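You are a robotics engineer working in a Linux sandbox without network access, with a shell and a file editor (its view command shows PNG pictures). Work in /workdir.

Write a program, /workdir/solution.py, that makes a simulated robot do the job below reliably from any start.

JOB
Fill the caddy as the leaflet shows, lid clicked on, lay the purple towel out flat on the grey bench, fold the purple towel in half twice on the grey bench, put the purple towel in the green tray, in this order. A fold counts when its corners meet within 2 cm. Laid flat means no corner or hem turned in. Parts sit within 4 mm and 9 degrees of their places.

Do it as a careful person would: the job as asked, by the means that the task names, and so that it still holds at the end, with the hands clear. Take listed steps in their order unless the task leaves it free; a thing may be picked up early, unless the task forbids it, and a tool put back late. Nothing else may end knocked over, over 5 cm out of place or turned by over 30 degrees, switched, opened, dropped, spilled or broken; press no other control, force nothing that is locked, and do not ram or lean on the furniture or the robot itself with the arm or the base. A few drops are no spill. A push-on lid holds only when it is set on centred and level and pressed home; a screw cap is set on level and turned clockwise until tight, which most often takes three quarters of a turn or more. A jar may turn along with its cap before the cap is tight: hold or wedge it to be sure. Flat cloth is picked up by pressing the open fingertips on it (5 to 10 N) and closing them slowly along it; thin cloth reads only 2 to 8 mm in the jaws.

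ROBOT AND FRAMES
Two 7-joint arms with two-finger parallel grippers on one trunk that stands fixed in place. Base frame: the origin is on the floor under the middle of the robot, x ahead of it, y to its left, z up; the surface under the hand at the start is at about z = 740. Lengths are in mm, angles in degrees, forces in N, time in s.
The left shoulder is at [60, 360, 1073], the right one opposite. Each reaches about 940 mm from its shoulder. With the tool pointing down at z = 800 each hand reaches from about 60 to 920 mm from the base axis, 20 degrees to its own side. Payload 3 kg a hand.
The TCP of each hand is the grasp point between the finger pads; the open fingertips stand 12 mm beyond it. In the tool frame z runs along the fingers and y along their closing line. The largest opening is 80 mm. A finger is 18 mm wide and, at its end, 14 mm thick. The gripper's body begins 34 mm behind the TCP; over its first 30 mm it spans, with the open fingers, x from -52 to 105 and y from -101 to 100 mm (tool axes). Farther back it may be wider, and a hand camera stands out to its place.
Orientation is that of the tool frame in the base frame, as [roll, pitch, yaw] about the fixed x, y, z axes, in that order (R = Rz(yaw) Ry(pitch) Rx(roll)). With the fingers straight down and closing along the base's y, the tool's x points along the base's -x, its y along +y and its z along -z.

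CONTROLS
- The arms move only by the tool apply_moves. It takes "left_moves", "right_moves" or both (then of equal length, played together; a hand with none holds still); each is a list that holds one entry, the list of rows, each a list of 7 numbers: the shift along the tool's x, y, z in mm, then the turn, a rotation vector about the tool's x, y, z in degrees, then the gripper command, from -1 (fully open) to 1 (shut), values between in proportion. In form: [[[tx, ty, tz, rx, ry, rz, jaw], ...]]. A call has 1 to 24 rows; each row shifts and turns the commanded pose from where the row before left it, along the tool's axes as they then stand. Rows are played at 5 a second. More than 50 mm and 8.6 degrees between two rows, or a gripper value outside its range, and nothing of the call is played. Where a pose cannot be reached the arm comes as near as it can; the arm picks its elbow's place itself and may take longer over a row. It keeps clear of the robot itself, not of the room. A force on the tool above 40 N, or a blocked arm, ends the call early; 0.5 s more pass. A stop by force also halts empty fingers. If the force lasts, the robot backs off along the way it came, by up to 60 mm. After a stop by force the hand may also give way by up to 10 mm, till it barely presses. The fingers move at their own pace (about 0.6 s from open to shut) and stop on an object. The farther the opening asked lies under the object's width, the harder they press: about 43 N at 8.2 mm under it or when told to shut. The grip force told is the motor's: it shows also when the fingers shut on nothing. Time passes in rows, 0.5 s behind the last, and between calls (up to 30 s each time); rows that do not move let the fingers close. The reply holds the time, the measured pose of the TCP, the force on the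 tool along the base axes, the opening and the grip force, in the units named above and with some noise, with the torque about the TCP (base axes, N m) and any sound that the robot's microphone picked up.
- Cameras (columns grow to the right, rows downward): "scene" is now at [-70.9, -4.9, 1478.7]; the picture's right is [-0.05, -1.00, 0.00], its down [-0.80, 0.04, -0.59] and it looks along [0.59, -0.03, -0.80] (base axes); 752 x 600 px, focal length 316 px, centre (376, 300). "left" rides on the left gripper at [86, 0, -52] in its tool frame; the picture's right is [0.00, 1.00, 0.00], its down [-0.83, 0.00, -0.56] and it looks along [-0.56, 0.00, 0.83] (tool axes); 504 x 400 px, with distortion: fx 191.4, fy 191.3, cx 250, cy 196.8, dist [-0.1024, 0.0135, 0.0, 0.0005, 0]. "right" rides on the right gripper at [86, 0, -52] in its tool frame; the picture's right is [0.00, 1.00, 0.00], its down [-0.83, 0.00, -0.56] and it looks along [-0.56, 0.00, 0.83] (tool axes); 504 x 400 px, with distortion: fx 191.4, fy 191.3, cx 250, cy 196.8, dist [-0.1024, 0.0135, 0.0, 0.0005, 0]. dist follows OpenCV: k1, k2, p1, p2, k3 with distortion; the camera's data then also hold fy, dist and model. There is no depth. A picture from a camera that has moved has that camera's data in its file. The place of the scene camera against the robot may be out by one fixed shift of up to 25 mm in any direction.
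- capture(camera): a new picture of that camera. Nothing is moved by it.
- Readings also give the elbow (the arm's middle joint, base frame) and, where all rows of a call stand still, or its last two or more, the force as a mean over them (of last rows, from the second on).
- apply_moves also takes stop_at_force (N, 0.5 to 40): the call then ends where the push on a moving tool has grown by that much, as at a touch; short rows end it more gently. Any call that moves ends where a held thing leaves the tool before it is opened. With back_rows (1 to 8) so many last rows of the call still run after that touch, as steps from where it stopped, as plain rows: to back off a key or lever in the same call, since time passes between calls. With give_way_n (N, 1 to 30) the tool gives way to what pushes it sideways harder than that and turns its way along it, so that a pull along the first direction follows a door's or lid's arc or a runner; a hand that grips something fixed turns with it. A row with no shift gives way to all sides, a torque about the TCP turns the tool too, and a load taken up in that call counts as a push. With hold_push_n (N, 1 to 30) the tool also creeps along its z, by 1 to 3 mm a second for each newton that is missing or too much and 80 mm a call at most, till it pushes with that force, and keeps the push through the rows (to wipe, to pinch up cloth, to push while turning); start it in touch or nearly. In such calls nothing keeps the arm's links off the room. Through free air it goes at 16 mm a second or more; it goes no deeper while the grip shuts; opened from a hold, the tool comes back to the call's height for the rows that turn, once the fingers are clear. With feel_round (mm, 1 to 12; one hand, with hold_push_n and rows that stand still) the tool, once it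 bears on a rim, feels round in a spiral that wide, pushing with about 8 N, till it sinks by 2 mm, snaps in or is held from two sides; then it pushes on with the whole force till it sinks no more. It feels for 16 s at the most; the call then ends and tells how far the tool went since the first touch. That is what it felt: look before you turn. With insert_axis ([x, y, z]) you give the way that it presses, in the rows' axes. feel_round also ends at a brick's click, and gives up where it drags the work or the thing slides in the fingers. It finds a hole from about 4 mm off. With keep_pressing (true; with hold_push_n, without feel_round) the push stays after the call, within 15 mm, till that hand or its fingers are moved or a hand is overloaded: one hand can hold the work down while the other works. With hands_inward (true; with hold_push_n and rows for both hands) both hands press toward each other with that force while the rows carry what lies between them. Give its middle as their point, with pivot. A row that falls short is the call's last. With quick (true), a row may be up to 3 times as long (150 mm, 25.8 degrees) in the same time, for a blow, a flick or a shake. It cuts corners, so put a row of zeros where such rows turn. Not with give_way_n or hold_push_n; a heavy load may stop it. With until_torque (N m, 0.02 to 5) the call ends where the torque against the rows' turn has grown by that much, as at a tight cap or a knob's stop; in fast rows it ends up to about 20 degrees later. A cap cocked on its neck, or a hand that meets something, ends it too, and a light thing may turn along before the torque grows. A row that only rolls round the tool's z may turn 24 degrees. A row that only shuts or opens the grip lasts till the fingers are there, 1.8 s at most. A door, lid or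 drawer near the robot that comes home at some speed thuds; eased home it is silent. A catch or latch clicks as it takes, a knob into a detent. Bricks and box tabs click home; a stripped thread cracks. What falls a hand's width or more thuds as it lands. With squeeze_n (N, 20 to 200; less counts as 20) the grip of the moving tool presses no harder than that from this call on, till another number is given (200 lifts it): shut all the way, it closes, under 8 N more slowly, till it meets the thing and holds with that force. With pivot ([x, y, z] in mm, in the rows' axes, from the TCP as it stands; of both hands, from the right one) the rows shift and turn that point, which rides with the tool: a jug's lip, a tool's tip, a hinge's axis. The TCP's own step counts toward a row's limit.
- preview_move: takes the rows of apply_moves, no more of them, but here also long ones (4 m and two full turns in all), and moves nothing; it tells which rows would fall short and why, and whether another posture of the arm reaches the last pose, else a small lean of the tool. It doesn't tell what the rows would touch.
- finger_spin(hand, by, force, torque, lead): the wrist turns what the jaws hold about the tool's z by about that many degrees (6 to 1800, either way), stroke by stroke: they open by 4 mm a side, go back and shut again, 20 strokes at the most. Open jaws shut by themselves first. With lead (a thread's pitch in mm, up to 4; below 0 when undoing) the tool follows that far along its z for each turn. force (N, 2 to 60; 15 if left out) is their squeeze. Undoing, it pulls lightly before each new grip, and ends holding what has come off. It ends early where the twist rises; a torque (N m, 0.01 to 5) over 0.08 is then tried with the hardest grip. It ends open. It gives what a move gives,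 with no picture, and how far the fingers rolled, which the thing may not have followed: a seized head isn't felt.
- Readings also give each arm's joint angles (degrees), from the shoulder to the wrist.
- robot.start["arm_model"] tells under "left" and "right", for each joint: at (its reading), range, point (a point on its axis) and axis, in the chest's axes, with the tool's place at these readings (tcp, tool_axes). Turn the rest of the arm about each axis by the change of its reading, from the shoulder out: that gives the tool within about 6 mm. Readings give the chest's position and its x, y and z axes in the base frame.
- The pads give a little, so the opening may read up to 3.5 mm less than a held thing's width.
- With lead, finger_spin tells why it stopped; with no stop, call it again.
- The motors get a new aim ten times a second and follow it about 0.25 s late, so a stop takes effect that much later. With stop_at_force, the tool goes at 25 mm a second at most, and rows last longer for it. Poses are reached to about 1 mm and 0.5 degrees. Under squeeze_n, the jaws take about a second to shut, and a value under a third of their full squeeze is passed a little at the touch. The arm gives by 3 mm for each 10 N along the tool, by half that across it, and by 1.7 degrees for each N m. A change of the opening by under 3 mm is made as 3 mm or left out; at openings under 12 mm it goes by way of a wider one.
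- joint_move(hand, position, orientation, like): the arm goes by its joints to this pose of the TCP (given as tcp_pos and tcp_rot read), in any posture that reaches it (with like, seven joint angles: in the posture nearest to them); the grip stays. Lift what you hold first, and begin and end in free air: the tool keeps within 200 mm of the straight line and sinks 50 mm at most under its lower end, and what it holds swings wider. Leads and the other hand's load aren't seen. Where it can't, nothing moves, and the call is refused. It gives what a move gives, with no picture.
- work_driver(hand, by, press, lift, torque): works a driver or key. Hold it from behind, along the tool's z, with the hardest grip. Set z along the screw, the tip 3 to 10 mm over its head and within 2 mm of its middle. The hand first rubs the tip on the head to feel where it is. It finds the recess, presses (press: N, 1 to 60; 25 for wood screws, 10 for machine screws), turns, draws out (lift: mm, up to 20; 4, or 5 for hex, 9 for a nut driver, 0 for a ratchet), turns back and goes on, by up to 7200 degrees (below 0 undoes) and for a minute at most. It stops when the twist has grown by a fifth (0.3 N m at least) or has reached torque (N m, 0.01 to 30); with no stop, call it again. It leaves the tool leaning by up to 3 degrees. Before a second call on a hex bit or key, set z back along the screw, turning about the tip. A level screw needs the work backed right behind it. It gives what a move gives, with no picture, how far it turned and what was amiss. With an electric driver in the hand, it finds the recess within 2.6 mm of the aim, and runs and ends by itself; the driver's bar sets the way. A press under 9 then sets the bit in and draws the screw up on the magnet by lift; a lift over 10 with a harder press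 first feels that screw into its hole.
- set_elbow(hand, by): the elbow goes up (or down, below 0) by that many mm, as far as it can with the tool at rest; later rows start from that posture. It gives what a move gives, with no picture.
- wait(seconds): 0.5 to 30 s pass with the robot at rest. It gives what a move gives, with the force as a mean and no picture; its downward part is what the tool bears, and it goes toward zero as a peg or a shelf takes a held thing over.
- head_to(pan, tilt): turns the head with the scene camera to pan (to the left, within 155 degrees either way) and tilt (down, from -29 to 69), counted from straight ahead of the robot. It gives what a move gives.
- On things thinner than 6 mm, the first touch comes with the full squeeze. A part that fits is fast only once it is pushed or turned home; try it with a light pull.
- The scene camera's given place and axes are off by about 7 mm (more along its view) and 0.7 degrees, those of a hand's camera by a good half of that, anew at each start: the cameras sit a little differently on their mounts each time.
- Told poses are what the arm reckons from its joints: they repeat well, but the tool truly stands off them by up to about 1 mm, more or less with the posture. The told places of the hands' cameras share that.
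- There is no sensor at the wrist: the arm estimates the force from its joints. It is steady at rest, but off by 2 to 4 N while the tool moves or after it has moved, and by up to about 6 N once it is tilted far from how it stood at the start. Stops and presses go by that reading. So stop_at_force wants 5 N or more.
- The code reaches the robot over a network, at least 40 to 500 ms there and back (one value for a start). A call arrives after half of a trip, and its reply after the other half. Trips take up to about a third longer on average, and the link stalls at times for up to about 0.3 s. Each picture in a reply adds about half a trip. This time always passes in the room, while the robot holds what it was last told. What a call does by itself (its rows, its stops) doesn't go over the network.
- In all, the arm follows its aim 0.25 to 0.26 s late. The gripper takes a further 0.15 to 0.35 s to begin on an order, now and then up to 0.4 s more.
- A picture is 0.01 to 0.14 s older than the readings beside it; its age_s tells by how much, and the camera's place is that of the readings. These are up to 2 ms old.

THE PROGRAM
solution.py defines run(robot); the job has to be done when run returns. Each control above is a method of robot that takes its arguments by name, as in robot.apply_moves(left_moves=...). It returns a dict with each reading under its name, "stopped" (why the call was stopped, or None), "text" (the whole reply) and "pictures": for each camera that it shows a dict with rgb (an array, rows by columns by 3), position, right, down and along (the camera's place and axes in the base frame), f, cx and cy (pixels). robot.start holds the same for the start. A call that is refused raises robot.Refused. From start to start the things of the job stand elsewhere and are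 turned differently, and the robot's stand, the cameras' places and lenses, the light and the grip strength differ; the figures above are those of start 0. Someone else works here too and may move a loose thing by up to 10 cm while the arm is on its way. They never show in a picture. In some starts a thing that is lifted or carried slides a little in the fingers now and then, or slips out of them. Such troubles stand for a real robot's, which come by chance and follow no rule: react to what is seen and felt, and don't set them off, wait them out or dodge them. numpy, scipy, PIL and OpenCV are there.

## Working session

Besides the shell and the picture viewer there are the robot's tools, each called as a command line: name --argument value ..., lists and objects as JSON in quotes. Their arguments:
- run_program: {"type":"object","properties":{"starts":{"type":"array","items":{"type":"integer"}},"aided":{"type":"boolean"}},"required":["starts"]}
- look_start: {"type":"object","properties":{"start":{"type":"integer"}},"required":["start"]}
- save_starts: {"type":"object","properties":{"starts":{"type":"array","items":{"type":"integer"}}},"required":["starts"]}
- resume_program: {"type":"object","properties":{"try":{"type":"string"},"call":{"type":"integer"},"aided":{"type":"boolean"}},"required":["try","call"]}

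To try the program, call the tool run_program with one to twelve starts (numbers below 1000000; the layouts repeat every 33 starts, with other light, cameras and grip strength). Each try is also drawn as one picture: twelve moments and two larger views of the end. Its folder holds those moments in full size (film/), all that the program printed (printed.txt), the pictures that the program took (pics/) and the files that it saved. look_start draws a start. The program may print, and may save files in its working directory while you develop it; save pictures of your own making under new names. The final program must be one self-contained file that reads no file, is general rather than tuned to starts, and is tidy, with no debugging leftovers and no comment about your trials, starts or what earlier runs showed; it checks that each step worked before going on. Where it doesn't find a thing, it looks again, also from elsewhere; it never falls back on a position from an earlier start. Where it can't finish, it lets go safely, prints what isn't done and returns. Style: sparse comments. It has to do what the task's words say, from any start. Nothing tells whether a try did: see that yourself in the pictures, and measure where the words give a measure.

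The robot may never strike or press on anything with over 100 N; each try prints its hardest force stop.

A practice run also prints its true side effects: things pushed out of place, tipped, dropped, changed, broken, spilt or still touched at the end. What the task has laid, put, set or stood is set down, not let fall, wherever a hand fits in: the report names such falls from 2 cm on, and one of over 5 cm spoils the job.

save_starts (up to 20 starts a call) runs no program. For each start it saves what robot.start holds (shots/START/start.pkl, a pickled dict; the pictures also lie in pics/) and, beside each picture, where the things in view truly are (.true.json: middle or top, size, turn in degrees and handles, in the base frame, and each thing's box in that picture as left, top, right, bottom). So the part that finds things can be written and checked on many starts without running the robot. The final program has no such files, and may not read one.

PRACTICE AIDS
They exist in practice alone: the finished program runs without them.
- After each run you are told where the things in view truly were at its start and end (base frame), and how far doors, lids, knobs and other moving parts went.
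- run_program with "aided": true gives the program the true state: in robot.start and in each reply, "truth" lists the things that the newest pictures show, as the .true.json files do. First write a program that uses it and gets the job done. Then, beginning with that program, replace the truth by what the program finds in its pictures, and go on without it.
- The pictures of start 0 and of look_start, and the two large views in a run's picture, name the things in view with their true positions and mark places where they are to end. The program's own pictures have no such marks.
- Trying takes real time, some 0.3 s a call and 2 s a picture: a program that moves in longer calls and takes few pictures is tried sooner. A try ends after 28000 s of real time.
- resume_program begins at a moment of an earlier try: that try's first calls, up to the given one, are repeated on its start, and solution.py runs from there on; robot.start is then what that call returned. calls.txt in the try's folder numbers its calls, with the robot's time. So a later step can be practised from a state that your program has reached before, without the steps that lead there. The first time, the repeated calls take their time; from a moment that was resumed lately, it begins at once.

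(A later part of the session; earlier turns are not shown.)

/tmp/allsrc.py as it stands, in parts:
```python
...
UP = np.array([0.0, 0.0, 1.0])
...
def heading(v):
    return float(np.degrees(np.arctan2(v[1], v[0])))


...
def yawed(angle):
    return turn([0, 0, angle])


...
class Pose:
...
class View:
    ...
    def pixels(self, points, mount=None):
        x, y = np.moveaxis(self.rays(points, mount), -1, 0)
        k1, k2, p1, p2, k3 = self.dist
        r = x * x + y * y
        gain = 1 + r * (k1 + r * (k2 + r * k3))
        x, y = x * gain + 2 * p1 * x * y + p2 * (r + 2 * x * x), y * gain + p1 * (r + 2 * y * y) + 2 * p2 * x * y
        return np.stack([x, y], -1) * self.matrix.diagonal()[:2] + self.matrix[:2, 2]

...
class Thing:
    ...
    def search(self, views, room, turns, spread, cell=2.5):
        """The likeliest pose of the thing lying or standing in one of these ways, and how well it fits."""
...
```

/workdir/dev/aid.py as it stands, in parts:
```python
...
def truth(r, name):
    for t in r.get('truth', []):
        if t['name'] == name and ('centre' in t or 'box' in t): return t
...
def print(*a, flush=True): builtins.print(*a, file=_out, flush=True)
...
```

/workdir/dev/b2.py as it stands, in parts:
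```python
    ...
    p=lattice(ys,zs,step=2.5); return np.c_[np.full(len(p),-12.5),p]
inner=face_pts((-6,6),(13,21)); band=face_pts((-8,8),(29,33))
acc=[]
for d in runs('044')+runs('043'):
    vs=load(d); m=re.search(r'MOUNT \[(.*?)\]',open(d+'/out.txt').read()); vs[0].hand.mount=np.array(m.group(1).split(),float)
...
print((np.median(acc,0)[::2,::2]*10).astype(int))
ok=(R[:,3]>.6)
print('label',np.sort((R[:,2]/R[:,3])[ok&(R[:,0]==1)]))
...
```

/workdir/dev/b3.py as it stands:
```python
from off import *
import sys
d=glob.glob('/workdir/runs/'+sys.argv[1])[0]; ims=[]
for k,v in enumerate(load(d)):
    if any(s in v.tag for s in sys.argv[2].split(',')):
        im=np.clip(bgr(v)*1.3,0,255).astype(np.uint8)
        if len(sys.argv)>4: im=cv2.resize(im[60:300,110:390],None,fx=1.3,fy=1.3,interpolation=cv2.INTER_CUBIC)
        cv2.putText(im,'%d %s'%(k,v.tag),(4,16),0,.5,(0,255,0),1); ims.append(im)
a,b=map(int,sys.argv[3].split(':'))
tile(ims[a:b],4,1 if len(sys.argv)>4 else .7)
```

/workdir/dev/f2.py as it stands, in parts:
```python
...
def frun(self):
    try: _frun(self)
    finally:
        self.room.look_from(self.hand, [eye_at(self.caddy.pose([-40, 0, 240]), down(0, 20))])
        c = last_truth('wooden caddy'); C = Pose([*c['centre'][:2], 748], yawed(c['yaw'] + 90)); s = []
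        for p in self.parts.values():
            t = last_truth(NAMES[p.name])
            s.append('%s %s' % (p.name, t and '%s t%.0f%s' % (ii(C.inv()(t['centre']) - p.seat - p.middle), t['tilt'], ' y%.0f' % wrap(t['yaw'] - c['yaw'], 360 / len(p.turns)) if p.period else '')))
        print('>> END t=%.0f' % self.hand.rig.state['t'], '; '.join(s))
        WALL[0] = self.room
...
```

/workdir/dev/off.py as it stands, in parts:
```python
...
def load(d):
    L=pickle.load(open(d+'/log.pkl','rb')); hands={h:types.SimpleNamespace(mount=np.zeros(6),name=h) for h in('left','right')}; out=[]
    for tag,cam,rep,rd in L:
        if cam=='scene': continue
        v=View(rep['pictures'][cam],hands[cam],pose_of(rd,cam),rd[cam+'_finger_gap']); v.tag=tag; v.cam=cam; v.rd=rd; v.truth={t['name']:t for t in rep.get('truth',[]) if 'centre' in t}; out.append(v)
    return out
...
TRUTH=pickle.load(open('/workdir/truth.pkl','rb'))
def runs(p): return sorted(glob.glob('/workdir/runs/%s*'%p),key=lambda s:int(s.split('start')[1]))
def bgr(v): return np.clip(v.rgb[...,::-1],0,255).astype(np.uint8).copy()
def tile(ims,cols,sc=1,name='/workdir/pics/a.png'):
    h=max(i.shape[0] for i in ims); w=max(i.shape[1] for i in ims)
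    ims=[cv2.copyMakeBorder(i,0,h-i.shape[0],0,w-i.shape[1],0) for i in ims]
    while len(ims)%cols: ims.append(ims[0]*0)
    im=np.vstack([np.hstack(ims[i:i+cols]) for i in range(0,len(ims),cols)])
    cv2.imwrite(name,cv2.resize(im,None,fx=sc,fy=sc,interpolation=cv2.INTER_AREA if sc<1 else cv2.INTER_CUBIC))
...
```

View /workdir/pics/a.png

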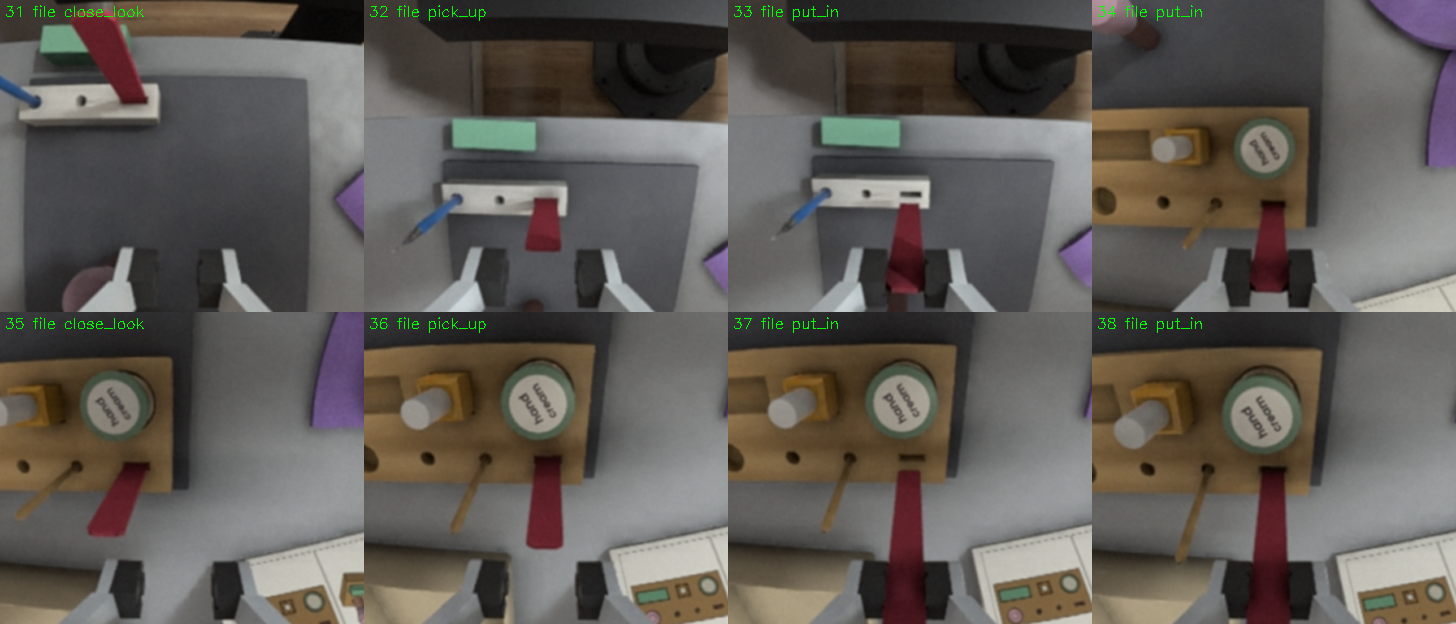

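```bash
cd /workdir; for s in 9 13 22 24 31 32; do echo "$s: $(grep -E "put_in apply \{'stop_at" runs/044_start$s/out.txt | awk '{print $2}' | uniq -c | awk '{printf "%s=%s ",$2,$1}')"; done; g(){ grep -E "^#($2) " runs/044_start$1/out.txt | sed 's/ real.*//; s/apply //' | cut -c1-160; }; g 22 '30[3-9]|31[6-9]|32[0-2]'; echo; g 24 '32[0-6]'; echo; g 9 '2[3-8]'; echo; g 31 '19[5-9]|20[0-1]'; grep -h "left the tool" runs/044_start*/calls.txt | head -3; head -5 runs/044_start9/calls.txt | cut -c1-200
```

```text
9: jar=1 lid=1 block=1 bottle=1 stick=1 file=1 brush=1 pen=1 
13: jar=3 lid=1 bottle=2 stick=1 
22: jar=1 lid=1 bottle=1 stick=1 file=17 brush=1 pen=1 block=1 
24: jar=1 lid=1 stick=1 file=2 brush=1 pen=23 block=1 bottle=1 
31: jar=1 lid=1 stick=1 file=2 brush=1 pen=1 block=9 
32: jar=5 lid=1 block=3 bottle=1 stick=1 file=1 brush=1 pen=1 
#303 block pick_up  t=434.5  | r p[262.5, -419.6, 769.7] f[-1, -1, 2] gap 79.6 gf 0 q[-3, 10, -10, 167, -7, 33, -184] e-380
#304 block pick_up  t=435.4  | r p[263.5, -419.9, 769.6] f[-1, -1, 2] gap 79.6 gf 0 q[-3, 10, -10, 167, -7, 33, -184] e-380
#305 block pick_up  t=436.3  | r p[263.0, -421.1, 770.8] f[-1, -1, 2] gap 79.6 gf 0 q[-3, 9, -10, 167, -7, 33, -184] e-382
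#306 block pick_up  t=437.2  | r p[263.5, -419.9, 770.7] f[-1, -2, 1] gap 79.6 gf 0 q[-3, 9, -10, 168, -8, 33, -183] e-381
#307 block pick_up  t=439.3 STOP | r p[263.9, -420.3, 771.2] f[-1, -2, 2] gap 60.8 gf 0 q[-3, 9, -10, 168, -8, 33, -184] e-380
#308 block let_go  t=441.0  | r p[263.8, -420.3, 771.2] f[-1, -2, 2] gap 80.0 gf 0 q[-3, 9, -10, 168, -8, 33, -184] e-380
#309 block let_go  t=442.1  | r p[263.6, -420.4, 799.6] f[0, -1, 1] gap 80.0 gf 0 q[-3, 1, -10, 169, -9, 39, -183] e-380
#317 block pick_up  t=455.3  | r p[262.2, -420.6, 793.7] f[0, -1, 1] gap 80.0 gf 0 q[-10, 3, -4, 169, -9, 38, -183] e-382
#318 block pick_up {'stop_at_force': 8} t=456.9  | r p[261.7, -420.5, 770.6] f[1, -3, 2] gap 80.0 gf 0 q[-10, 9, -4, 168, -10, 33, -182] e-388
#319 block pick_up  t=458.4 STOP | r p[262.0, -420.5, 770.8] f[0, -3, 4] gap 60.0 gf 6 q[-10, 9, -4, 168, -10, 33, -183] e-387
#320 block pick_up  t=459.5  | r p[261.9, -420.3, 792.7] f[-1, -3, 0] gap 59.6 gf 5 q[-10, 3, -4, 169, -9, 38, -183] e-382
#321 block put_in  t=461.3  | r p[262.0, -420.4, 864.4] f[1, -3, 2] gap 59.6 gf 5 q[-9, -15, -4, 170, -8, 55, -185] e-365
#322 block put_in joint  t=465.1  | r p[537.5, -413.2, 864.0] f[0, 2, -2] gap 59.6 gf 5 q[59, 22, -55, 142, 114, 13, -101] e-257

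#320 block pick_up  t=420.0  | r p[327.2, -477.9, 789.7] f[1, 1, 0] gap 80.0 gf 0 q[-107, -37, 120, 164, 99, 17, 0] e-165
#322 block pick_up {'stop_at_force': 8} t=421.8  | r p[327.1, -478.1, 769.4] f[1, 0, -1] gap 80.0 gf 0 q[-109, -43, 125, 162, 107, 20, -5] e-146
#323 block pick_up  t=423.4 STOP | r p[327.2, -477.9, 769.9] f[2, 0, 2] gap 55.2 gf 10 q[-109, -43, 125, 162, 106, 20, -4] e-147
#324 block pick_up  t=425.1  | r p[326.6, -478.2, 791.8] f[0, 0, -2] gap 59.6 gf 3 q[-106, -37, 119, 165, 98, 17, 1] e-164
#325 block put_in  t=426.3  | r p[327.4, -478.6, 817.2] f[0, 0, -2] gap 60.8 gf 0 q[-98, -30, 109, 169, 84, 14, 11] e-190
#326 block put_in joint  t=430.3  | r p[537.9, -312.0, 817.7] f[0, 1, 0] gap 60.8 gf 0 q[9, 18, -5, 149, -12, -1, 17] e-339

#23 jar pick_up  t=43.9  | r p[454.3, -271.6, 774.9] f[-2, 0, 2] gap 51.0 gf 0 q[-1, 18, 10, 153, -18, 10, 25] e-349
#24 jar pick_up  t=46.1  | r p[454.3, -271.6, 775.0] f[-2, 0, 2] gap 39.0 gf 34 q[-1, 18, 10, 153, -18, 10, 24] e-349
#25 jar pick_up  t=47.4  | r p[453.3, -272.3, 796.4] f[-1, 0, 0] gap 39.0 gf 33 q[-4, 14, 14, 154, -14, 13, 22] e-352
#26 jar put_in  t=48.9 STOP | r p[527.2, -279.6, 814.2] f[-2, 0, 1] gap 0.0 gf 0 q[-6, 18, 14, 142, -11, 22, 17] e-359
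#27 jar let_go  t=51.2  | r p[527.3, -279.4, 814.3] f[-2, 0, 1] gap 51.5 gf 0 q[-6, 18, 14, 142, -11, 21, 17] e-359
#28 jar let_go  t=52.5  | r p[527.3, -279.5, 854.1] f[0, 0, -2] gap 51.5 gf 0 q[-8, 11, 17, 142, -6, 27, 14] e-356

#195 bottle pick_up  t=367.0  | r p[470.9, -274.3, 805.5] f[0, -1, 0] gap 25.8 gf 0 q[0, 13, 10, 152, -8, 15, 12] e-346
#196 bottle pick_up  t=368.0  | r p[472.0, -275.2, 805.7] f[0, 0, 0] gap 25.8 gf 0 q[0, 14, 9, 151, -9, 16, 13] e-345
#197 bottle pick_up  t=369.6  | r p[471.9, -275.2, 805.7] f[0, 0, 0] gap 14.5 gf 30 q[0, 14, 10, 151, -9, 16, 13] e-345
#198 bottle pick_up  t=370.9  | r p[467.5, -271.2, 824.9] f[-1, 0, -1] gap 14.5 gf 30 q[0, 10, 11, 153, -6, 18, 12] e-344
#199 bottle put_in  t=372.9 STOP | r p[498.7, -254.6, 843.4] f[0, -1, 0] gap 0.0 gf 24 q[6, 10, 7, 147, -3, 24, 55] e-336
#200 bottle let_go  t=374.9  | r p[498.8, -254.5, 843.4] f[0, 0, 0] gap 26.1 gf 0 q[6, 10, 7, 146, -3, 24, 55] e-336
#201 bottle let_go  t=376.2  | r p[498.5, -254.9, 884.0] f[0, 0, -1] gap 26.1 gf 0 q[6, 4, 8, 147, -1, 30, 53] e-338
1 2.4 s apply_moves
2 4.3 s apply_moves
3 6.8 s apply_moves
4 7.2 s capture
5 10.6 s apply_moves
```

```bash
cd /workdir/dev; sed -i "s/for d in runs('044')+runs('043'):/for d in runs('044')+runs('019'):/" b2.py; python3 b2.py
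```

```text
Traceback (most recent call last):
  File "/workdir/dev/b2.py", line 10, in <module>
    vs=load(d); m=re.search(r'MOUNT \[(.*?)\]',open(d+'/out.txt').read()); vs[0].hand.mount=np.array(m.group(1).split(),float)
                                                                                                     ^^^^^^^
AttributeError: 'NoneType' object has no attribute 'group'
```

```bash
cd /workdir; grep -hE "block (pick_up|put_in|set_down)" runs/0[0-4]*/out.txt 2>/dev/null | grep -oE "gap [0-9.]+ gf [0-9]+" | grep -vE "gap (3[3-9]|79|80|53|51)" | uniq | head -70 | tr '\n' ';'; echo; grep -n -i "block" dev/c0.py dev/c1.py dev/e*.py dev/g1.py dev/k*.py | head -20; grep -c MOUNT runs/044*/out.txt runs/019*/out.txt; grep MOUNT runs/044*/out.txt | head -3
```

```text
gap 61.9 gf 3;gap 61.7 gf 4;gap 61.7 gf 3;gap 61.7 gf 4;gap 61.9 gf 4;gap 61.0 gf 0;gap 60.8 gf 0;gap 60.0 gf 6;gap 59.6 gf 5;gap 59.6 gf 6;gap 59.6 gf 5;gap 59.6 gf 4;gap 59.6 gf 5;gap 55.2 gf 10;gap 59.6 gf 3;gap 60.8 gf 0;gap 62.0 gf 3;gap 62.0 gf 4;gap 62.0 gf 3;gap 62.0 gf 4;gap 62.0 gf 3;gap 62.0 gf 4;gap 18.0 gf 0;gap 62.1 gf 3;gap 62.1 gf 4;gap 61.8 gf 3;gap 61.8 gf 4;gap 62.1 gf 3;gap 62.1 gf 4;gap 62.1 gf 3;gap 61.8 gf 4;gap 62.1 gf 4;gap 61.8 gf 4;gap 62.1 gf 4;gap 62.1 gf 3;gap 62.1 gf 4;gap 62.1 gf 3;gap 62.1 gf 4;gap 62.1 gf 3;gap 62.1 gf 4;gap 62.1 gf 3;gap 62.1 gf 4;gap 62.1 gf 3;gap 62.1 gf 4;gap 62.1 gf 3;gap 62.1 gf 4;gap 62.1 gf 3;gap 62.1 gf 4;gap 62.1 gf 3;gap 62.1 gf 4;gap 19.7 gf 6;gap 19.3 gf 8;gap 19.3 gf 7;gap 19.5 gf 7;gap 19.5 gf 8;gap 19.5 gf 7;gap 19.3 gf 7;gap 19.3 gf 8;gap 19.3 gf 7;gap 19.9 gf 6;gap 19.3 gf 8;gap 19.3 gf 7;gap 19.3 gf 8;gap 19.8 gf 6;gap 19.8 gf 7;gap 19.8 gf 6;gap 19.8 gf 7;gap 19.8 gf 6;gap 19.8 gf 7;
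dev/c0.py:5:'sanding block':[cuboid(35,12,0,24)],'nail file':[cuboid(9,2,0,110)],'cuticle stick':[lathe((0,2.5),(110,2.5))],'dotting pen':[lathe((0,4),(111,4))]}
dev/c0.py:14:    for n,h,opts in [('hand cream jar',28,[(y,52) for y in range(0,360,10)]),('cream jar lid',14.5,[(y,54) for y in range(0,360,10)]),('sanding block',27,[(0,38),(180,38),(90,80),(270,80)]),('nail oil bottle',37,[(y,38) for y in range(0,360,90)]),('dusting brush',66,[(y,46) for y in range(0,360,10)])]:
dev/c1.py:1:NAMES = dict(jar='hand cream jar', lid='cream jar lid', block='sanding block', bottle='nail oil bottle', file='nail file', stick='cuticle stick', brush='dusting brush', pen='dotting pen')
dev/c1.py:10:    return Pose([*t['centre'][:2], t['centre'][2] - part.height / 2 if part.name == 'block' else t['foot_top_z'][0]], yawed(t['yaw'] + 90))
dev/c1.py:71:            R.jaws(*[0 if n != 'block' else g.width - (8 if g.width > 60 else 5)] * 2); snap(R, n + ' gripped'); tell(part, 'gripped')
runs/044_start13/out.txt:1
runs/044_start22/out.txt:1
runs/044_start24/out.txt:1
runs/044_start31/out.txt:1
runs/044_start32/out.txt:1
runs/044_start9/out.txt:1
runs/019_start4/out.txt:1
runs/019_start9/out.txt:0
runs/044_start13/out.txt:>> MOUNT [-0.5  3.4 -6.3 -0.1  0.2 -0.1] [ 558.  -251.5  748.3]
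runs/044_start22/out.txt:>> MOUNT [ 1.9  2.6 -3.9  0.1 -0.2 -0.6] [ 557.5 -353.4  748.3]
runs/044_start24/out.txt:>> MOUNT [-1.9  5.6 -3.7 -0.1 -0.1  0.1] [ 557.2 -252.5  748.3]
```

```bash
cd /workdir; awk '/pen close_look/,/END/' runs/044_start24/out.txt | grep -E "^>>|stop_at_force" | sed 's/ real.*//; s/apply //; s/ q\[.*//; s/{.stop_at_force.: .}//' | cut -c1-130 | head -48; for s in 13 32; do grep -E "jar put_in.*stop_at|INHAND jar|CLOSE jar|PLAN jar" runs/044_start$s/out.txt | sed 's/ real.*//; s/apply //; s/ q\[.*//; s/{.stop_at_force.: .}//' | cut -c1-130; done;  grep -E "block put_in.*stop_at|INHAND block|CLOSE block" runs/044_start31/out.txt | tail -14| sed 's/ real.*//; s/apply //; s/ q\[.*//; s/{.stop_at_force.: .}//' | cut -c1-130
```

```text
>> CLOSE pen True 0.78 err [-3.3 -1.1 -0.4] tilt 1.2/0 true miss [-269.   -83.    -1.5]
>> PLAN pen right 8 ('0/21', '-119/21', 8, array([ 0. ,  0. , 84.5]))
#161 pen pick_up  t=226.6  | r p[318.2, -353.3, 835.3] f[0, 1, 0] gap 19.2 gf 0
>> INHAND pen 0.68 foot [ 1.   0.8 -0.1] turn [-0.2  0.6 -0.1]
>> INHAND pen 0.46 foot [-1.2  0.   0.5] turn [-0.3 -0.6 -0.1]
#173 pen put_in  t=240.3 STOP | r p[585.7, -269.2, 860.8] f[0, 2, 0] gap 6.4 gf 27
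#180 pen put_in  t=246.6 STOP | r p[584.8, -270.8, 860.7] f[0, 2, 0] gap 6.4 gf 27
#183 pen put_in  t=249.7 STOP | r p[585.2, -268.5, 860.5] f[0, 1, 0] gap 6.4 gf 27
#186 pen put_in  t=252.7 STOP | r p[586.6, -270.4, 860.7] f[0, 0, 0] gap 6.4 gf 27
#190 pen put_in  t=256.6 STOP | r p[584.1, -268.9, 860.8] f[0, 2, 0] gap 6.4 gf 27
#194 pen put_in  t=260.4 STOP | r p[583.5, -271.7, 861.0] f[0, 2, 0] gap 6.4 gf 26
#197 pen put_in  t=263.4 STOP | r p[585.9, -267.5, 860.6] f[1, 2, 0] gap 6.4 gf 27
#202 pen put_in  t=268.1 STOP | r p[585.4, -271.9, 860.7] f[1, 1, 0] gap 6.4 gf 27
#209 pen put_in  t=274.5 STOP | r p[587.1, -269.1, 860.5] f[2, 1, 0] gap 6.4 gf 27
#213 pen put_in  t=278.3 STOP | r p[583.2, -270.2, 861.0] f[0, 2, -1] gap 6.4 gf 27
#218 pen put_in  t=283.1 STOP | r p[584.6, -267.4, 860.7] f[2, 1, 1] gap 6.4 gf 27
#222 pen set_down  t=291.1 STOP | r p[314.0, -350.3, 834.9] f[1, 0, 0] gap 6.4 gf 27
>> CLOSE pen True 0.77 err [-3.  -0.8 -0.4] tilt 0.5/0 true miss [-269.   -83.    -1.5]
>> PLAN pen right 8 ('0/21', '-119/21', 8, array([ 0. ,  0. , 84.5]))
#233 pen pick_up  t=310.3  | r p[317.4, -351.9, 834.8] f[0, 0, -1] gap 19.4 gf 0
>> INHAND pen 0.64 foot [-0.4  0.   0.3] turn [ 0.1 -0.4  0. ]
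>> INHAND pen 0.44 foot [ 0.1 -0.1  1. ] turn [-0.2 -0.1 -0.1]
#241 pen put_in  t=320.9 STOP | r p[585.6, -270.2, 860.4] f[0, 1, 0] gap 6.4 gf 27
#246 pen put_in  t=325.7 STOP | r p[584.9, -271.0, 860.4] f[1, 1, 0] gap 6.4 gf 27
#251 pen put_in  t=330.5 STOP | r p[585.6, -269.2, 860.4] f[1, 1, 0] gap 6.4 gf 27
#255 pen put_in  t=334.4 STOP | r p[586.0, -270.3, 860.4] f[0, 2, 2] gap 6.4 gf 27
#259 pen put_in  t=338.4 STOP | r p[584.3, -269.5, 860.4] f[0, 1, 0] gap 6.4 gf 27
#266 pen put_in  t=344.9 STOP | r p[583.7, -272.9, 860.6] f[0, 1, 0] gap 6.4 gf 27
#269 pen put_in  t=348.0 STOP | r p[586.3, -267.9, 860.4] f[0, 2, 1] gap 6.4 gf 27
#274 pen put_in  t=353.1 STOP | r p[585.3, -272.6, 860.6] f[0, 3, 0] gap 6.4 gf 27
#277 pen put_in  t=356.3 STOP | r p[587.1, -269.3, 860.4] f[0, 1, 0] gap 6.4 gf 27
#281 pen put_in  t=360.3 STOP | r p[583.1, -270.8, 860.5] f[0, 1, 1] gap 6.4 gf 27
#284 pen put_in  t=363.3 STOP | r p[584.1, -268.4, 860.4] f[0, 2, -1] gap 6.4 gf 27
#288 pen set_down  t=370.6 STOP | r p[315.2, -349.3, 854.0] f[0, 1, 0] gap 6.4 gf 28
>> CLOSE pen True 0.70 err [-3.9 -2.1 -0.4] tilt 0.9/0 true miss [-268.   -83.    -1.5]
>> PLAN pen right 8 ('0/21', '-119/21', 8, array([ 0. ,  0. , 84.5]))
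#299 pen pick_up  t=385.0  | r p[318.5, -352.4, 835.0] f[1, 0, 1] gap 18.4 gf 0
>> INHAND pen 0.66 foot [ 0.   0.2 -0.4] turn [0.  0.1 0. ]
>> INHAND pen 0.50 foot [-1.6 -0.1  0.8] turn [-0.2 -0.9 -0.1]
#310 pen put_in  t=399.8 STOP | r p[585.9, -269.7, 836.9] f[0, 2, 0] gap 6.4 gf 27
>> CLOSE pen True 0.79 err [ 1.  -0.5 -0.5] tilt 1.1/0 true miss [-1.   1.   0.5]
>> CLOSE block True 0.82 err [-1.   0.9 -0.2] tilt 0.0/0 yaw -0.6 true miss [-211. -166.  -24.]
>> PLAN block right 44 ('-80/-15', '0/-15', 70, array([ 0. ,  0. , 29.4]))
>> PLAN block right 45 ('99/52', '59/52', 70, array([ 0.,  0., 30.]))
#322 block pick_up  t=421.8  | r p[327.1, -478.1, 769.4] f[1, 0, -1] gap 80.0 gf 0
>> CLOSE block True 0.80 err [-0.6  0.9 -0.2] tilt 0.0/0 yaw 0.3 true miss [-212. -167.  -24.]
>> PLAN block right 44 ('-80/-15', '0/-15', 70, array([ 0. ,  0. , 29.4]))
>> PLAN block right 44 ('99/52', '59/52', 70, array([ 0.,  0., 30.]))
>> CLOSE jar True 0.67 err [1.5 1.8 3.8] tilt 4.6/0 true miss [-85.    8.  -16.5]
>> PLAN jar right 0 ('-3/-4', '0/0', 40, array([ 0.,  0., 27.]))
>> INHAND jar 0.20 foot [-0.6  0.2 -0.4] turn [-0.   0.4  0. ]
#31 jar put_in  t=46.5 STOP | r p[539.4, -179.6, 801.9] f[0, -3, 1] gap 38.9 gf 30
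#37 jar put_in  t=52.4 STOP | r p[539.7, -179.2, 802.3] f[0, -2, 0] gap 38.9 gf 30
#40 jar put_in  t=56.5 STOP | r p[538.1, -179.5, 791.9] f[0, -3, 0] gap 38.9 gf 29
>> CLOSE jar True 0.75 err [0.  1.4 0.6] tilt 0.0/0 true miss [ 0.   1.  -0.5]
>> CLOSE jar True 0.66 err [2.3 1.5 4. ] tilt 2.7/0 true miss [-85.  -11.  -16.5]
>> PLAN jar right 0 ('-2/-2', '0/0', 40, array([ 0.,  0., 27.]))
>> INHAND jar 0.21 foot [-0.1  0.4 -1.7] turn [ 0. -2.  0.]
#31 jar put_in  t=47.1 STOP | r p[540.4, -329.9, 800.6] f[-1, 0, 0] gap 39.1 gf 29
#36 jar put_in  t=52.1 STOP | r p[540.7, -329.4, 801.2] f[0, -1, 1] gap 39.1 gf 29
#43 jar put_in  t=59.4 STOP | r p[539.3, -329.9, 800.3] f[0, -1, 1] gap 39.1 gf 29
#46 jar put_in  t=62.8 STOP | r p[540.1, -328.3, 802.0] f[0, -1, 1] gap 39.1 gf 29
#53 jar put_in  t=70.4 STOP | r p[540.3, -331.1, 791.4] f[-1, 0, 0] gap 39.1 gf 28
>> CLOSE jar True 0.70 err [1.5 1.2 0.7] tilt 0.1/0 true miss [ 1.   0.  -0.5]
>> CLOSE block True 0.87 err [0.5 1.  0.7] tilt 0.1/90 yaw 0.3 true miss [-279.  -55.  -24.]
>> INHAND block 0.26 foot [1.6 0.3 5.1] turn [-0.   2.4  0. ]
#373 block put_in  t=664.2 STOP | r p[540.7, -313.0, 799.0] f[-1, -1, 0] gap 62.1 gf 3
#377 block put_in  t=669.5 STOP | r p[542.4, -312.8, 800.1] f[-1, -1, -1] gap 62.1 gf 4
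#384 block put_in  t=677.3 STOP | r p[540.9, -313.4, 807.6] f[0, -2, 0] gap 62.1 gf 4
#388 block put_in  t=682.1 STOP | r p[541.4, -311.8, 806.8] f[0, -2, 1] gap 62.1 gf 4
#395 block put_in  t=689.9 STOP | r p[541.4, -314.5, 805.9] f[1, -2, 0] gap 62.1 gf 4
#402 block put_in  t=698.4 STOP | r p[544.1, -312.8, 800.9] f[0, -2, 1] gap 62.1 gf 4
#405 block put_in  t=702.5 STOP | r p[538.7, -312.8, 804.0] f[0, -1, 0] gap 62.1 gf 3
#412 block put_in  t=711.4 STOP | r p[543.3, -310.6, 795.4] f[1, -2, 0] gap 62.1 gf 3
>> CLOSE block True 0.74 err [ 3.2  0.6 -0.4] tilt 4.9/126 yaw -0.5 true miss [0. 1. 5.]
>> INHAND block 0.53 foot [ 0.1 -0.1  0.4] turn [ 0.1  0.2 -0.1]
#437 block put_in  t=753.4  | r p[537.3, -311.9, 794.4] f[-2, -1, 1] gap 62.1 gf 4
>> CLOSE block True 0.93 err [-0.4  0.8  0.5] tilt 0.1/90 yaw 0.4 true miss [0. 0. 0.]
```

```bash
cd /workdir/dev; python3 b3.py 044_start24 pen 0:12 z; rm -rf ../runs/019_start9; python3 b2.py
```

```text
[[4 6 6 6 6 6 6 6 6 6 6 6 5 3]
 [4 6 6 6 6 6 6 6 6 6 6 6 6 3]
 [4 6 6 6 6 6 6 6 6 6 6 6 6 3]
 [4 7 6 6 6 6 6 6 6 6 6 6 7 4]
 [4 6 4 3 3 3 3 3 3 3 3 4 6 3]
 [4 5 2 1 1 1 1 1 1 1 1 2 5 3]
 [4 5 2 1 1 1 1 1 1 1 1 2 5 3]
 [4 5 2 1 1 1 1 1 1 1 1 2 5 3]
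 [4 5 2 1 1 1 1 1 1 1 1 2 5 3]
 [4 5 2 1 2 1 1 1 2 2 1 2 5 4]
 [4 5 4 3 3 3 3 3 3 3 3 3 5 4]
 [3 6 5 5 5 5 6 5 6 6 5 6 6 4]
 [3 6 6 6 6 6 6 7 6 6 6 7 6 4]
 [3 6 7 7 7 7 7 7 7 7 7 7 6 4]
 [3 6 7 7 7 7 7 7 7 7 7 7 6 4]
 [3 6 6 6 6 6 7 6 7 7 7 7 6 4]
 [3 5 6 6 6 7 7 7 7 7 7 6 6 4]
 [3 5 6 6 6 6 6 7 7 7 6 5 5 4]
 [2 4 5 5 6 6 6 6 6 6 6 5 4 4]
 [2 3 4 4 4 4 4 4 4 4 4 4 4 2]]
label [0.69]
other [0.3  0.47 0.72 0.74 0.74 0.75 0.79 0.79 0.79 0.8  0.8  0.81 0.81 0.81 0.81 0.82 0.82 0.82 0.83 0.84 0.84 0.85 0.86 0.87 0.88 0.88 0.88 0.89 0.89 0.89] 162
band [0.29 0.37 0.47 0.69 0.78] [33.11 34.13 36.19 37.95 38.47]
[[  0.    54.31   0.31   0.67  35.69   0.44  24.    31.  ]
 [  0.    21.48   0.47   0.63  33.76   0.56  31.     3.  ]
 [  0.    32.62   0.44   0.61  31.91   0.49  31.     4.  ]
 [  0.    40.44   0.56   0.75  36.41   0.28  32.    10.  ]
 [  0.   100.63   0.19   0.64  35.21   0.37  32.    20.  ]]
[[ 1.   20.7   0.47  0.68 36.46  0.48  9.   14.  ]]
```

View /workdir/pics/a.png

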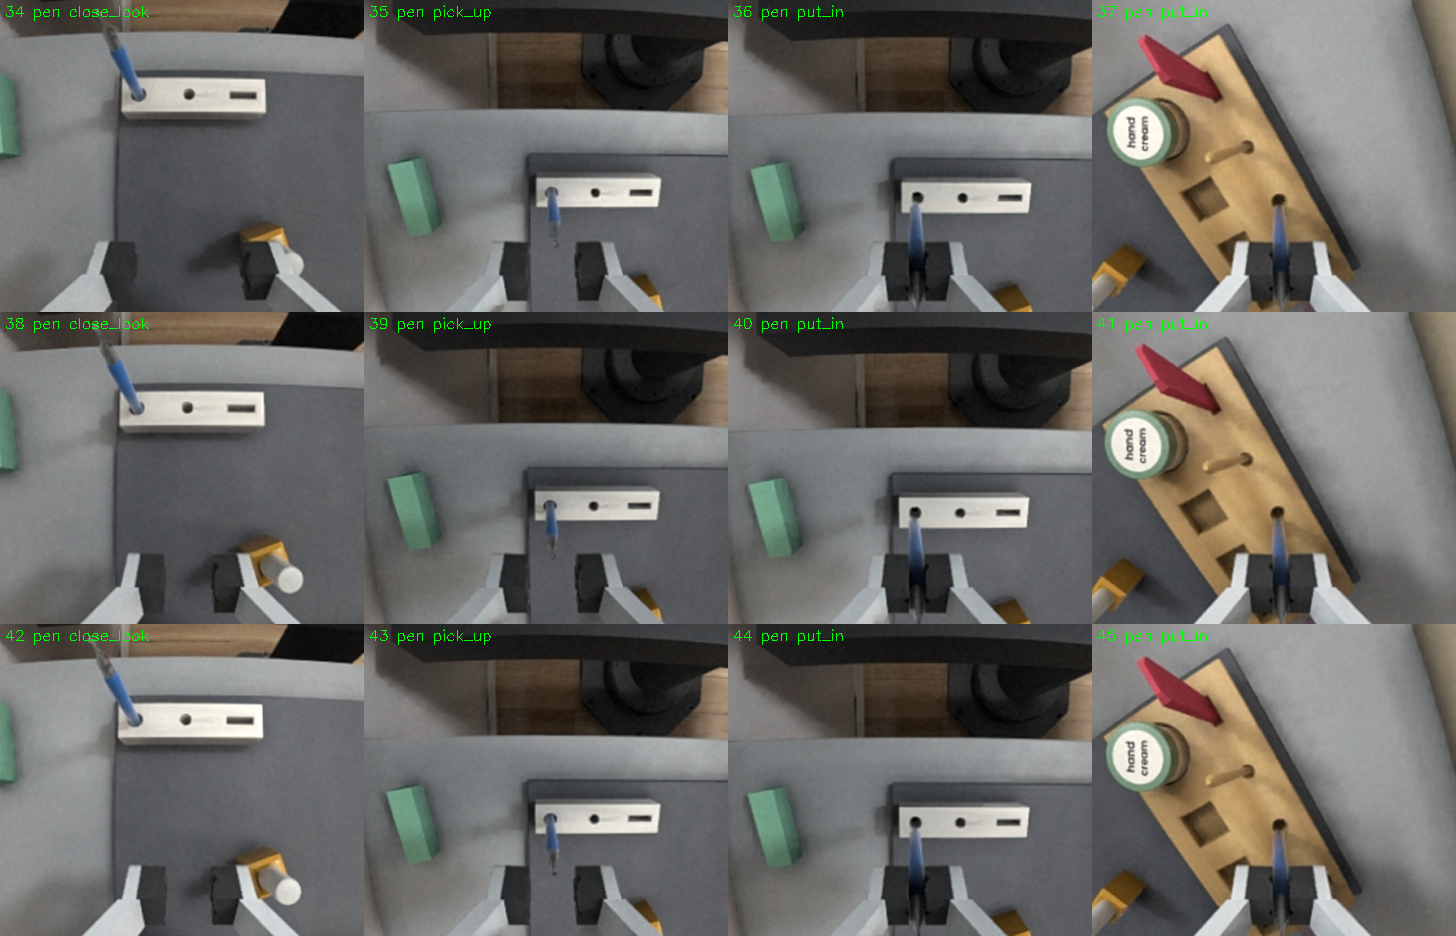

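```bash
cd /workdir/dev; cat > b4.py <<'E'
from off import *
import re
ims=[]
for d in runs('044'):
    vs=load(d); m=re.search(r'MOUNT \[(.*?)\]',open(d+'/out.txt').read()); vs[0].hand.mount=np.array(m.group(1).split(),float)
    for k,v in enumerate(vs):
        if v.tag=='pen put_in' and v.tool.p[0]>500:
            t=v.truth['dotting pen']; c=v.truth['wooden caddy']; print(d[-7:],k,v.tool.p,round(heading(np.cross(v.tool.R[:,1],UP))),t['centre'],t['tilt'],t['foot_top_z'],c['centre'],c['yaw'])
            C=Pose([*c['centre'][:2],748],yawed(c['yaw']+90)); px=v.pixels(C([[28,-16,28]]))[0]
            im=cv2.resize(cv2.getRectSubPix(bgr(v),(36,36),tuple(px+[0,4])),None,fx=8,fy=8,interpolation=cv2.INTER_CUBIC); im=np.clip(im*1.4,0,255).astype(np.uint8)
            cv2.putText(im,'%s %d'%(d[-7:],k),(4,16),0,.5,(0,255,0),1); ims.append(im)
tile(ims,4)
E
python3 b4.py; grep -E "pen put_in.*stop_at" ../runs/044_start{9,22,31,32}/out.txt | cut -c1-150; awk '/^#167 /,/^#186 /' ../runs/044_start24/out.txt | grep '^#' | sed 's/ real.*//; s/apply //'
```

```text
_start9 43 [ 587.1 -367.   864.2] -120 [588.0, -367.0, 835.0] 1 [780.0, 891.0] [559.0, -353.0, 762.0] -90.0
start22 46 [ 585.2 -368.4  863. ] -120 [584.0, -370.0, 835.0] 0 [779.0, 891.0] [558.0, -353.0, 762.0] -90.0
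start24 37 [ 586.1 -267.7  867.9] -119 [586.0, -269.0, 838.0] 2 [783.0, 894.0] [559.0, -253.0, 762.0] -90.0
start24 41 [ 585.6 -269.   866.8] -120 [585.0, -271.0, 838.0] 2 [782.0, 894.0] [559.0, -253.0, 762.0] -90.0
start24 45 [ 585.2 -268.1  865.9] -120 [585.0, -269.0, 837.0] 2 [781.0, 893.0] [559.0, -253.0, 762.0] -90.0
start31 49 [ 586.7 -266.4  867. ] -120 [587.0, -268.0, 839.0] 1 [783.0, 894.0] [558.0, -253.0, 762.0] -90.0
start32 51 [ 587.1 -416.8  867.6] -120 [587.0, -415.0, 839.0] 1 [784.0, 895.0] [558.0, -403.0, 762.0] -90.0
../runs/044_start9/out.txt:#195 pen put_in apply {'stop_at_force': 6} t=332.2 STOP | r p[587.0, -368.1, 835.6] f[0, 0, 2] gap 6.5 gf 33 q[2, 19, -3, 1
../runs/044_start22/out.txt:#287 pen put_in apply {'stop_at_force': 6} t=407.1 STOP | r p[587.5, -367.7, 835.8] f[1, 0, 1] gap 6.8 gf 22 q[2, 19, -3, 
../runs/044_start31/out.txt:#350 pen put_in apply {'stop_at_force': 6} t=619.1  | r p[587.9, -266.6, 836.4] f[-2, 1, 1] gap 6.7 gf 30 q[8, 20, 3, 134,
../runs/044_start32/out.txt:#273 pen put_in apply {'stop_at_force': 6} t=395.0  | r p[587.0, -418.4, 836.0] f[-1, 0, 1] gap 6.3 gf 29 q[0, 20, -7, 133
```

View /workdir/pics/a.png

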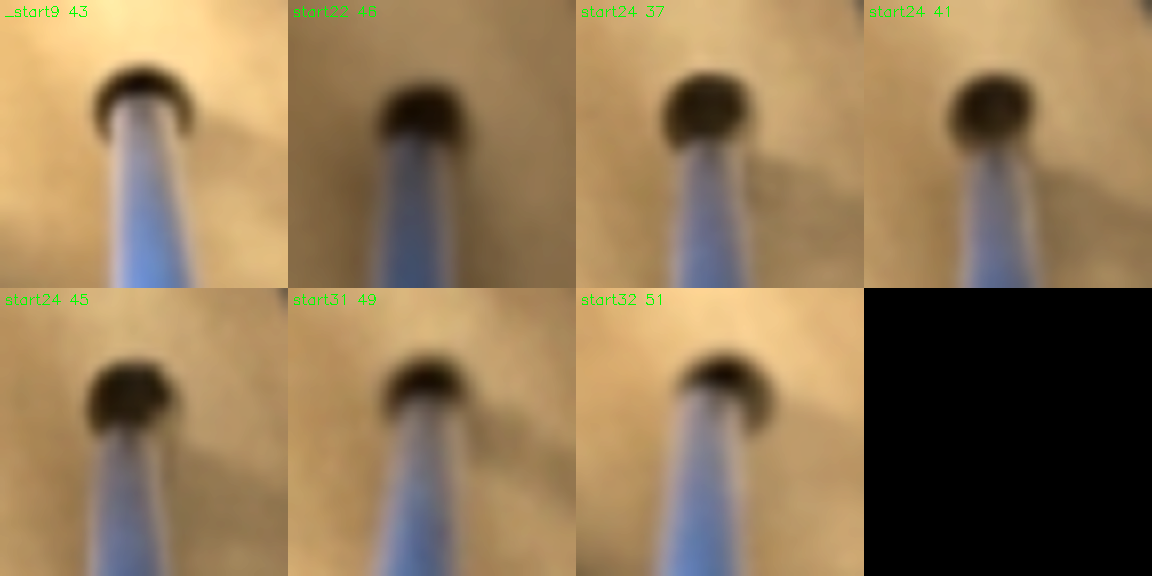

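```bash
cd /workdir/dev; sed -i 's/inner=face_pts((-6,6),(13,21)); band=face_pts((-8,8),(29,33))/inner=face_pts((-7,7),(22,28)); band=face_pts((-8,8),(13,16))/; s/^print((np.median(acc.*//; s/ok=(R\[:,3\]>.6)/ok=(R[:,3]>.5)/' b2.py; python3 b2.py; cat mock.py; cat p2.py; grep -h "" ../runs/044_start13/out.txt | grep -c .
```

```text
label [0.13 0.13 0.15 0.17 0.17 0.19 0.19 0.2  0.23 0.24 0.24 0.24 0.25 0.25 0.25 0.26 0.27 0.27 0.28 0.28 0.29 0.29 0.3  0.31 0.33 0.33 0.33 0.36 0.36 0.37 0.38 0.38 0.38 0.42 0.44 0.47 0.55 0.61 0.71
 0.8  0.91 1.12]
other [0.91 0.91 0.93 0.93 0.93 0.93 0.94 0.94 0.95 0.95 0.95 0.95 0.95 0.96 0.96 0.96 0.96 0.96 0.97 0.97 0.97 0.97 0.97 0.97 0.97 0.98 0.98 0.98 0.98 0.98] 154
band [0.21 0.38 0.51 0.69 0.79] [30.79 33.34 35.48 37.53 38.44]
[]
[[ 1.   38.25  0.71  0.63 36.47  0.28  9.   11.  ]
 [ 1.   12.02  0.48  0.6  32.88  0.28 22.   40.  ]
 [ 1.   25.96  0.33  0.55 34.17  0.37 32.   30.  ]
 [ 1.   17.3   0.39  0.55 34.34  0.31 32.   46.  ]
 [ 1.   13.14  0.46  0.5  34.38  0.31 32.   54.  ]]
"""mock.py [start]: runs solution.py on a kinematic stand-in, to catch plain coding slips"""
import sys,os,pickle,runpy,numpy as np,json
s=int(sys.argv[1]) if len(sys.argv)>1 else 2
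os.makedirs('/tmp/001_start%d'%s,exist_ok=True); os.chdir('/tmp/001_start%d'%s)
G=runpy.run_path('/workdir/solution.py'); Pose,turn,Rot=G['Pose'],G['turn'],G['Rotation']
class Robot:
    class Refused(Exception): pass
    def __init__(self):
        self.start=pickle.load(open('/workdir/shots/%d/start.pkl'%s,'rb')); self.st=dict(self.start); self.n=0
        self.st['truth']=[t for c in ('scene','left','right') for t in json.load(open('/workdir/shots/%d/pics/000_%s.true.json'%(s,c)))['things']]
        self.ch={h:G['Chain'](self.start['arm_model'][h],np.array(self.start['chest position'])) for h in ('left','right')}
    def put(self,h,p,q=None):
        self.st[h+'_tcp_pos']=p.p.round(1).tolist(); self.st[h+'_tcp_rot']=Rot.from_matrix(p.R).as_euler('xyz',degrees=True).tolist()
        self.st[h+'_joint angles']=self.ch[h].converge(self.st[h+'_joint angles'] if q is None else q,p,rounds=5)[0].tolist()
    def reply(self):
        self.n+=1
        if self.n>400: raise SystemExit('400 calls')
        return dict(self.st,stopped=None,text='')
    def apply_moves(self,**k):
        assert len({len(v[0]) for n,v in k.items() if n.endswith('_moves')})==1
        for h in ('left','right'):
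            for r in k.get(h+'_moves',[[]])[0]:
                assert len(k[h+'_moves'][0])<=24 and np.linalg.norm(r[:3])<=50 and np.linalg.norm(r[3:6])<=8.6 and -1<=r[6]<=1,r
                self.put(h,Pose(self.st[h+'_tcp_pos'],Rot.from_euler('xyz',self.st[h+'_tcp_rot'],degrees=True).as_matrix())*Pose(r[:3],turn(r[3:6]))); self.st[h+'_finger_gap']=max(4.,40*(1-r[6]))
        json.dumps(k); return self.reply()
    def joint_move(self,hand,position,orientation,like): self.put(hand,Pose(position,Rot.from_euler('xyz',orientation,degrees=True).as_matrix()),like); return self.reply()
    def capture(self,camera): return self.reply()
    def wait(self,seconds): return self.reply()
    def head_to(self,**k): return self.reply()
G['run'](Robot()); print(open('out.txt').read()[-600:])
from p1 import *
ims=[]
for s,n in ((16,'lid'),(30,'lid'),(5,'block'),(13,'block'),(22,'block'),(24,'block'),(31,'block'),(2,'block'),(28,'block'),(19,'block')):
    F=setup(s); room=F.room
    for m,p in F.parts.items():
        if m==n: break
        F.inside[m]=F.targets(p)[0]; room.note(p,F.caddy.pose*F.inside[m])
    p=F.parts[n]; ok=[]
    for pitch,(yaw,shift,width) in itertools.product((0,12,22,32,42,52,-15,-30,-42),p.grasps):
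        g=Grasp(p,yaw,shift,width,pitch); pick=p.pose*g.tool; c=room.clearance(pick(gripper_points(g.opening)),[n])
        if c>1.5:
            w=[pick.shifted(50*UP),pick]
            ok.append((c,ypr(pick.R),shift,width,'T' if room.posture_for(F.hand,w) is not None else 'W' if room.posture_for(F.hand,w,180) is not None else '-','L' if room.posture_for(F.hand.rig.left,w,180) is not None else '-'))
    ok.sort(key=lambda o:-o[0])
    print(s,n,p.pose.p,'r %d'%norm(p.pose.p[:2]-[60,-360]),len(ok),' '.join('%s,%d,%d:%.0f%s%s'%(o[1],o[2],o[3],o[0],o[4],o[5]) for o in ok[:9]), 'W:',sum(o[4]=='W' for o in ok))
    im=np.full((460,400,3),255,np.uint8); f=lambda h:np.c_[-(h[:,1]-F.caddy.pose.p[1])+160,640-h[:,0]].astype(np.int32)
    for k,pr in list(room.floors.items())+[(k,q) for k,v in room.things.items() for q in v if k!='behind']: cv2.polylines(im,[f(pr.hull)],True,(0,0,255) if k==n else (0,0,0))
    cv2.putText(im,str(s),(5,20),0,.7,(0,0,0)); ims.append(im)
tile(ims,5,.8)
287
```

```bash
cd /workdir/dev; cat p1.py; python3 - <<'E'
from off import *
for s in range(33):
    T=TRUTH[s]; 
    if s==0: print(type(T), list(T)[:20] if isinstance(T,dict) else T[0])
    g=lambda n:T[n]['centre']
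    c=g('wooden caddy')
    print(s,'cad',c[:2],' '.join('%s(%d,%d%s)'%(n.split()[-1],T[n]['centre'][0]-c[0],T[n]['centre'][1]-c[1],' z%d y%d'%(T[n]['foot_top_z'][0]-740,T[n]['yaw']) if 'block' in n else ' T' if T[n]['tilt']>8 else '') for n in ('hand cream jar','cream jar lid','sanding block','nail oil bottle','dusting brush')))
E
```

```text
from shapes import *
import time
def setup(s):
    st=pickle.load(open('/workdir/shots/%d/start.pkl'%s,'rb')); rig=Rig(types.SimpleNamespace(start=st)); room=Room(rig); F=Filling(rig,room); T=TRUTH[s]
    c=T['wooden caddy']['centre']; F.set_caddy(Pose([c[0],c[1],748])); board=F.caddy.pose*Pose([-105,0,0]); room.wall=c[1]-290
    room.floors['board']=Prism(board(cuboid(165,120,0))); behind=Pose([c[0],c[1],0])
    room.things["behind"] = [Prism(behind(cuboid(150, 600, 810) + [235, 300, 0]))]+[Prism(behind(cuboid(100, 400, top) + [x + 100, 380, 0])) for x, top in ((110, 880), (135, 950), (160, 1010))]
    room.note(F.holder,board*Pose([-136,-60,0]))
    for n,p in F.parts.items():
        t=T.get(NAMES[n])
        if t is None or 'yaw' not in t:
            if p.pin: room.note(p,F.holder.pose*Pose([0,p.socket,2]))
            continue
        room.note(p,tpose(types.SimpleNamespace(truth=T),n))
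    return F
def ypr(R): return '%d/%d'%(heading(np.cross(R[:,1],UP)),np.degrees(np.arctan2(R[2,0],-R[2,2])))
if __name__=='__main__':
  for s in (map(int,sys.argv[1:]) if sys.argv[1:] else range(33)):
    F=setup(s); out=[]; t0=time.time()
    for n,p in F.parts.items():
        if p.pose is None: out.append(n+'?'); continue
        tg=F.targets(p); c,g,goal=F.plan(F.hand,p,[F.caddy.pose*t for t in tg]); kind=''; i=0
        if c>40 and not p.pin:
            for kind_,h,pen in (('ASIDE ',F.hand,15),('LEFT ',F.hand.rig.left,35)):
                r=F.plan(h,p,F.free_places(p))
                if r[0]+pen<c: c,g,goal=r[0]+pen,*r[1:]; kind=kind_
        if g is None: out.append(n.upper()+' NONE'); continue
        pick=p.pose*g.tool; put=goal*g.tool
        if c>19 or s<5: out.append('%s%s c%d %s>%s%s'%(kind,n[:3],c,ypr(pick.R),ypr(put.R).split('/')[0],(' w%d s%d'%(g.width,g.tool.p[1]) if n=='block' else ' z%d'%g.tool.p[2] if p.pin else '')))
        F.inside[n]=tg[i]; F.room.note(p,F.caddy.pose*tg[i])
    print(s,' | '.join(out),'%.0fs'%(time.time()-t0),flush=True)
<class 'dict'> ['hand cream jar', 'nail oil bottle', 'sanding block', 'nail file', 'cuticle stick', 'dotting pen', 'dusting brush', 'cream jar lid', 'purple towel', 'grey bench_top', 'green tray_top', 'caddy leaflet', 'wooden caddy', 'caddy work board', 'green tray', 'pink t-shirt']
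0 cad [558.0, -353.0] jar(-105,80) lid(-163,59) block(-241,220 z0 y-132) bottle(-80,-35) brush(-108,-98)
1 cad [558.0, -253.0] jar(-98,67) lid(-170,40) block(-262,39 z8 y-22) bottle(-168,-19) brush(-84,-34)
2 cad [558.0, -253.0] jar(-105,80) lid(-170,40) block(-246,34 z8 y-17) bottle(-91,-80) brush(-159,-25)
3 cad [558.0, -353.0] jar(-234,28) lid(-170,40) block(-281,158 z0 y-120) bottle(-94,-25) brush(-88,27)
4 cad [558.0, -253.0] jar(-105,80) lid(-170,40) block(-245,113 z8 y-54) bottle(-114,21) brush(-98,-78)
5 cad [558.0, -253.0] jar(-105,80) lid(-175,75) block(-122,-254 z0 y179) bottle(-83,19) brush(-116,-104)
6 cad [558.0, -253.0] jar(-105,80) lid(-170,40) block(-239,149 z0 y-133) bottle(-194,-25) brush(-202,-74)
7 cad [558.0, -253.0] jar(-105,80) lid(-170,40) block(-269,112 z8 y14) bottle(-209,-58) brush(-125,-70)
8 cad [558.0, -253.0] jar(-109,70) lid(-170,40) block(-247,129 z0 y-39) bottle(-199,-28) brush(-86,-74)
9 cad [558.0, -353.0] jar(-105,80) lid(-170,40) block(-262,135 z0 y-74) bottle(-193,-36) brush(-144,-73)
10 cad [558.0, -253.0] jar(-105,80) lid(-170,40) block(-266,74 z8 y28) bottle(-81,2) brush(-155,-50)
11 cad [608.0, -303.0] jar(-105,80) lid(-170,40) block(-264,114 z8 y-34) bottle(-183,-13) brush(-103,-87)
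12 cad [558.0, -253.0] jar(-88,91) lid(-160,75) block(-241,182 z0 y-92) bottle(-82,25) brush(-82,-56)
13 cad [558.0, -253.0] jar(-105,80) lid(-185,83) block(-231,-180 z0 y-169) bottle(-185,-34) brush(-158,-91)
14 cad [558.0, -253.0] jar(-105,80) lid(-170,40) block(-259,104 z8 y136) bottle(-105,5) brush(-186,-63)Traceback (most recent call last):
  File "<stdin>", line 7, in <module>
  File "<stdin>", line 7, in <genexpr>
KeyError: 'sanding block'
```

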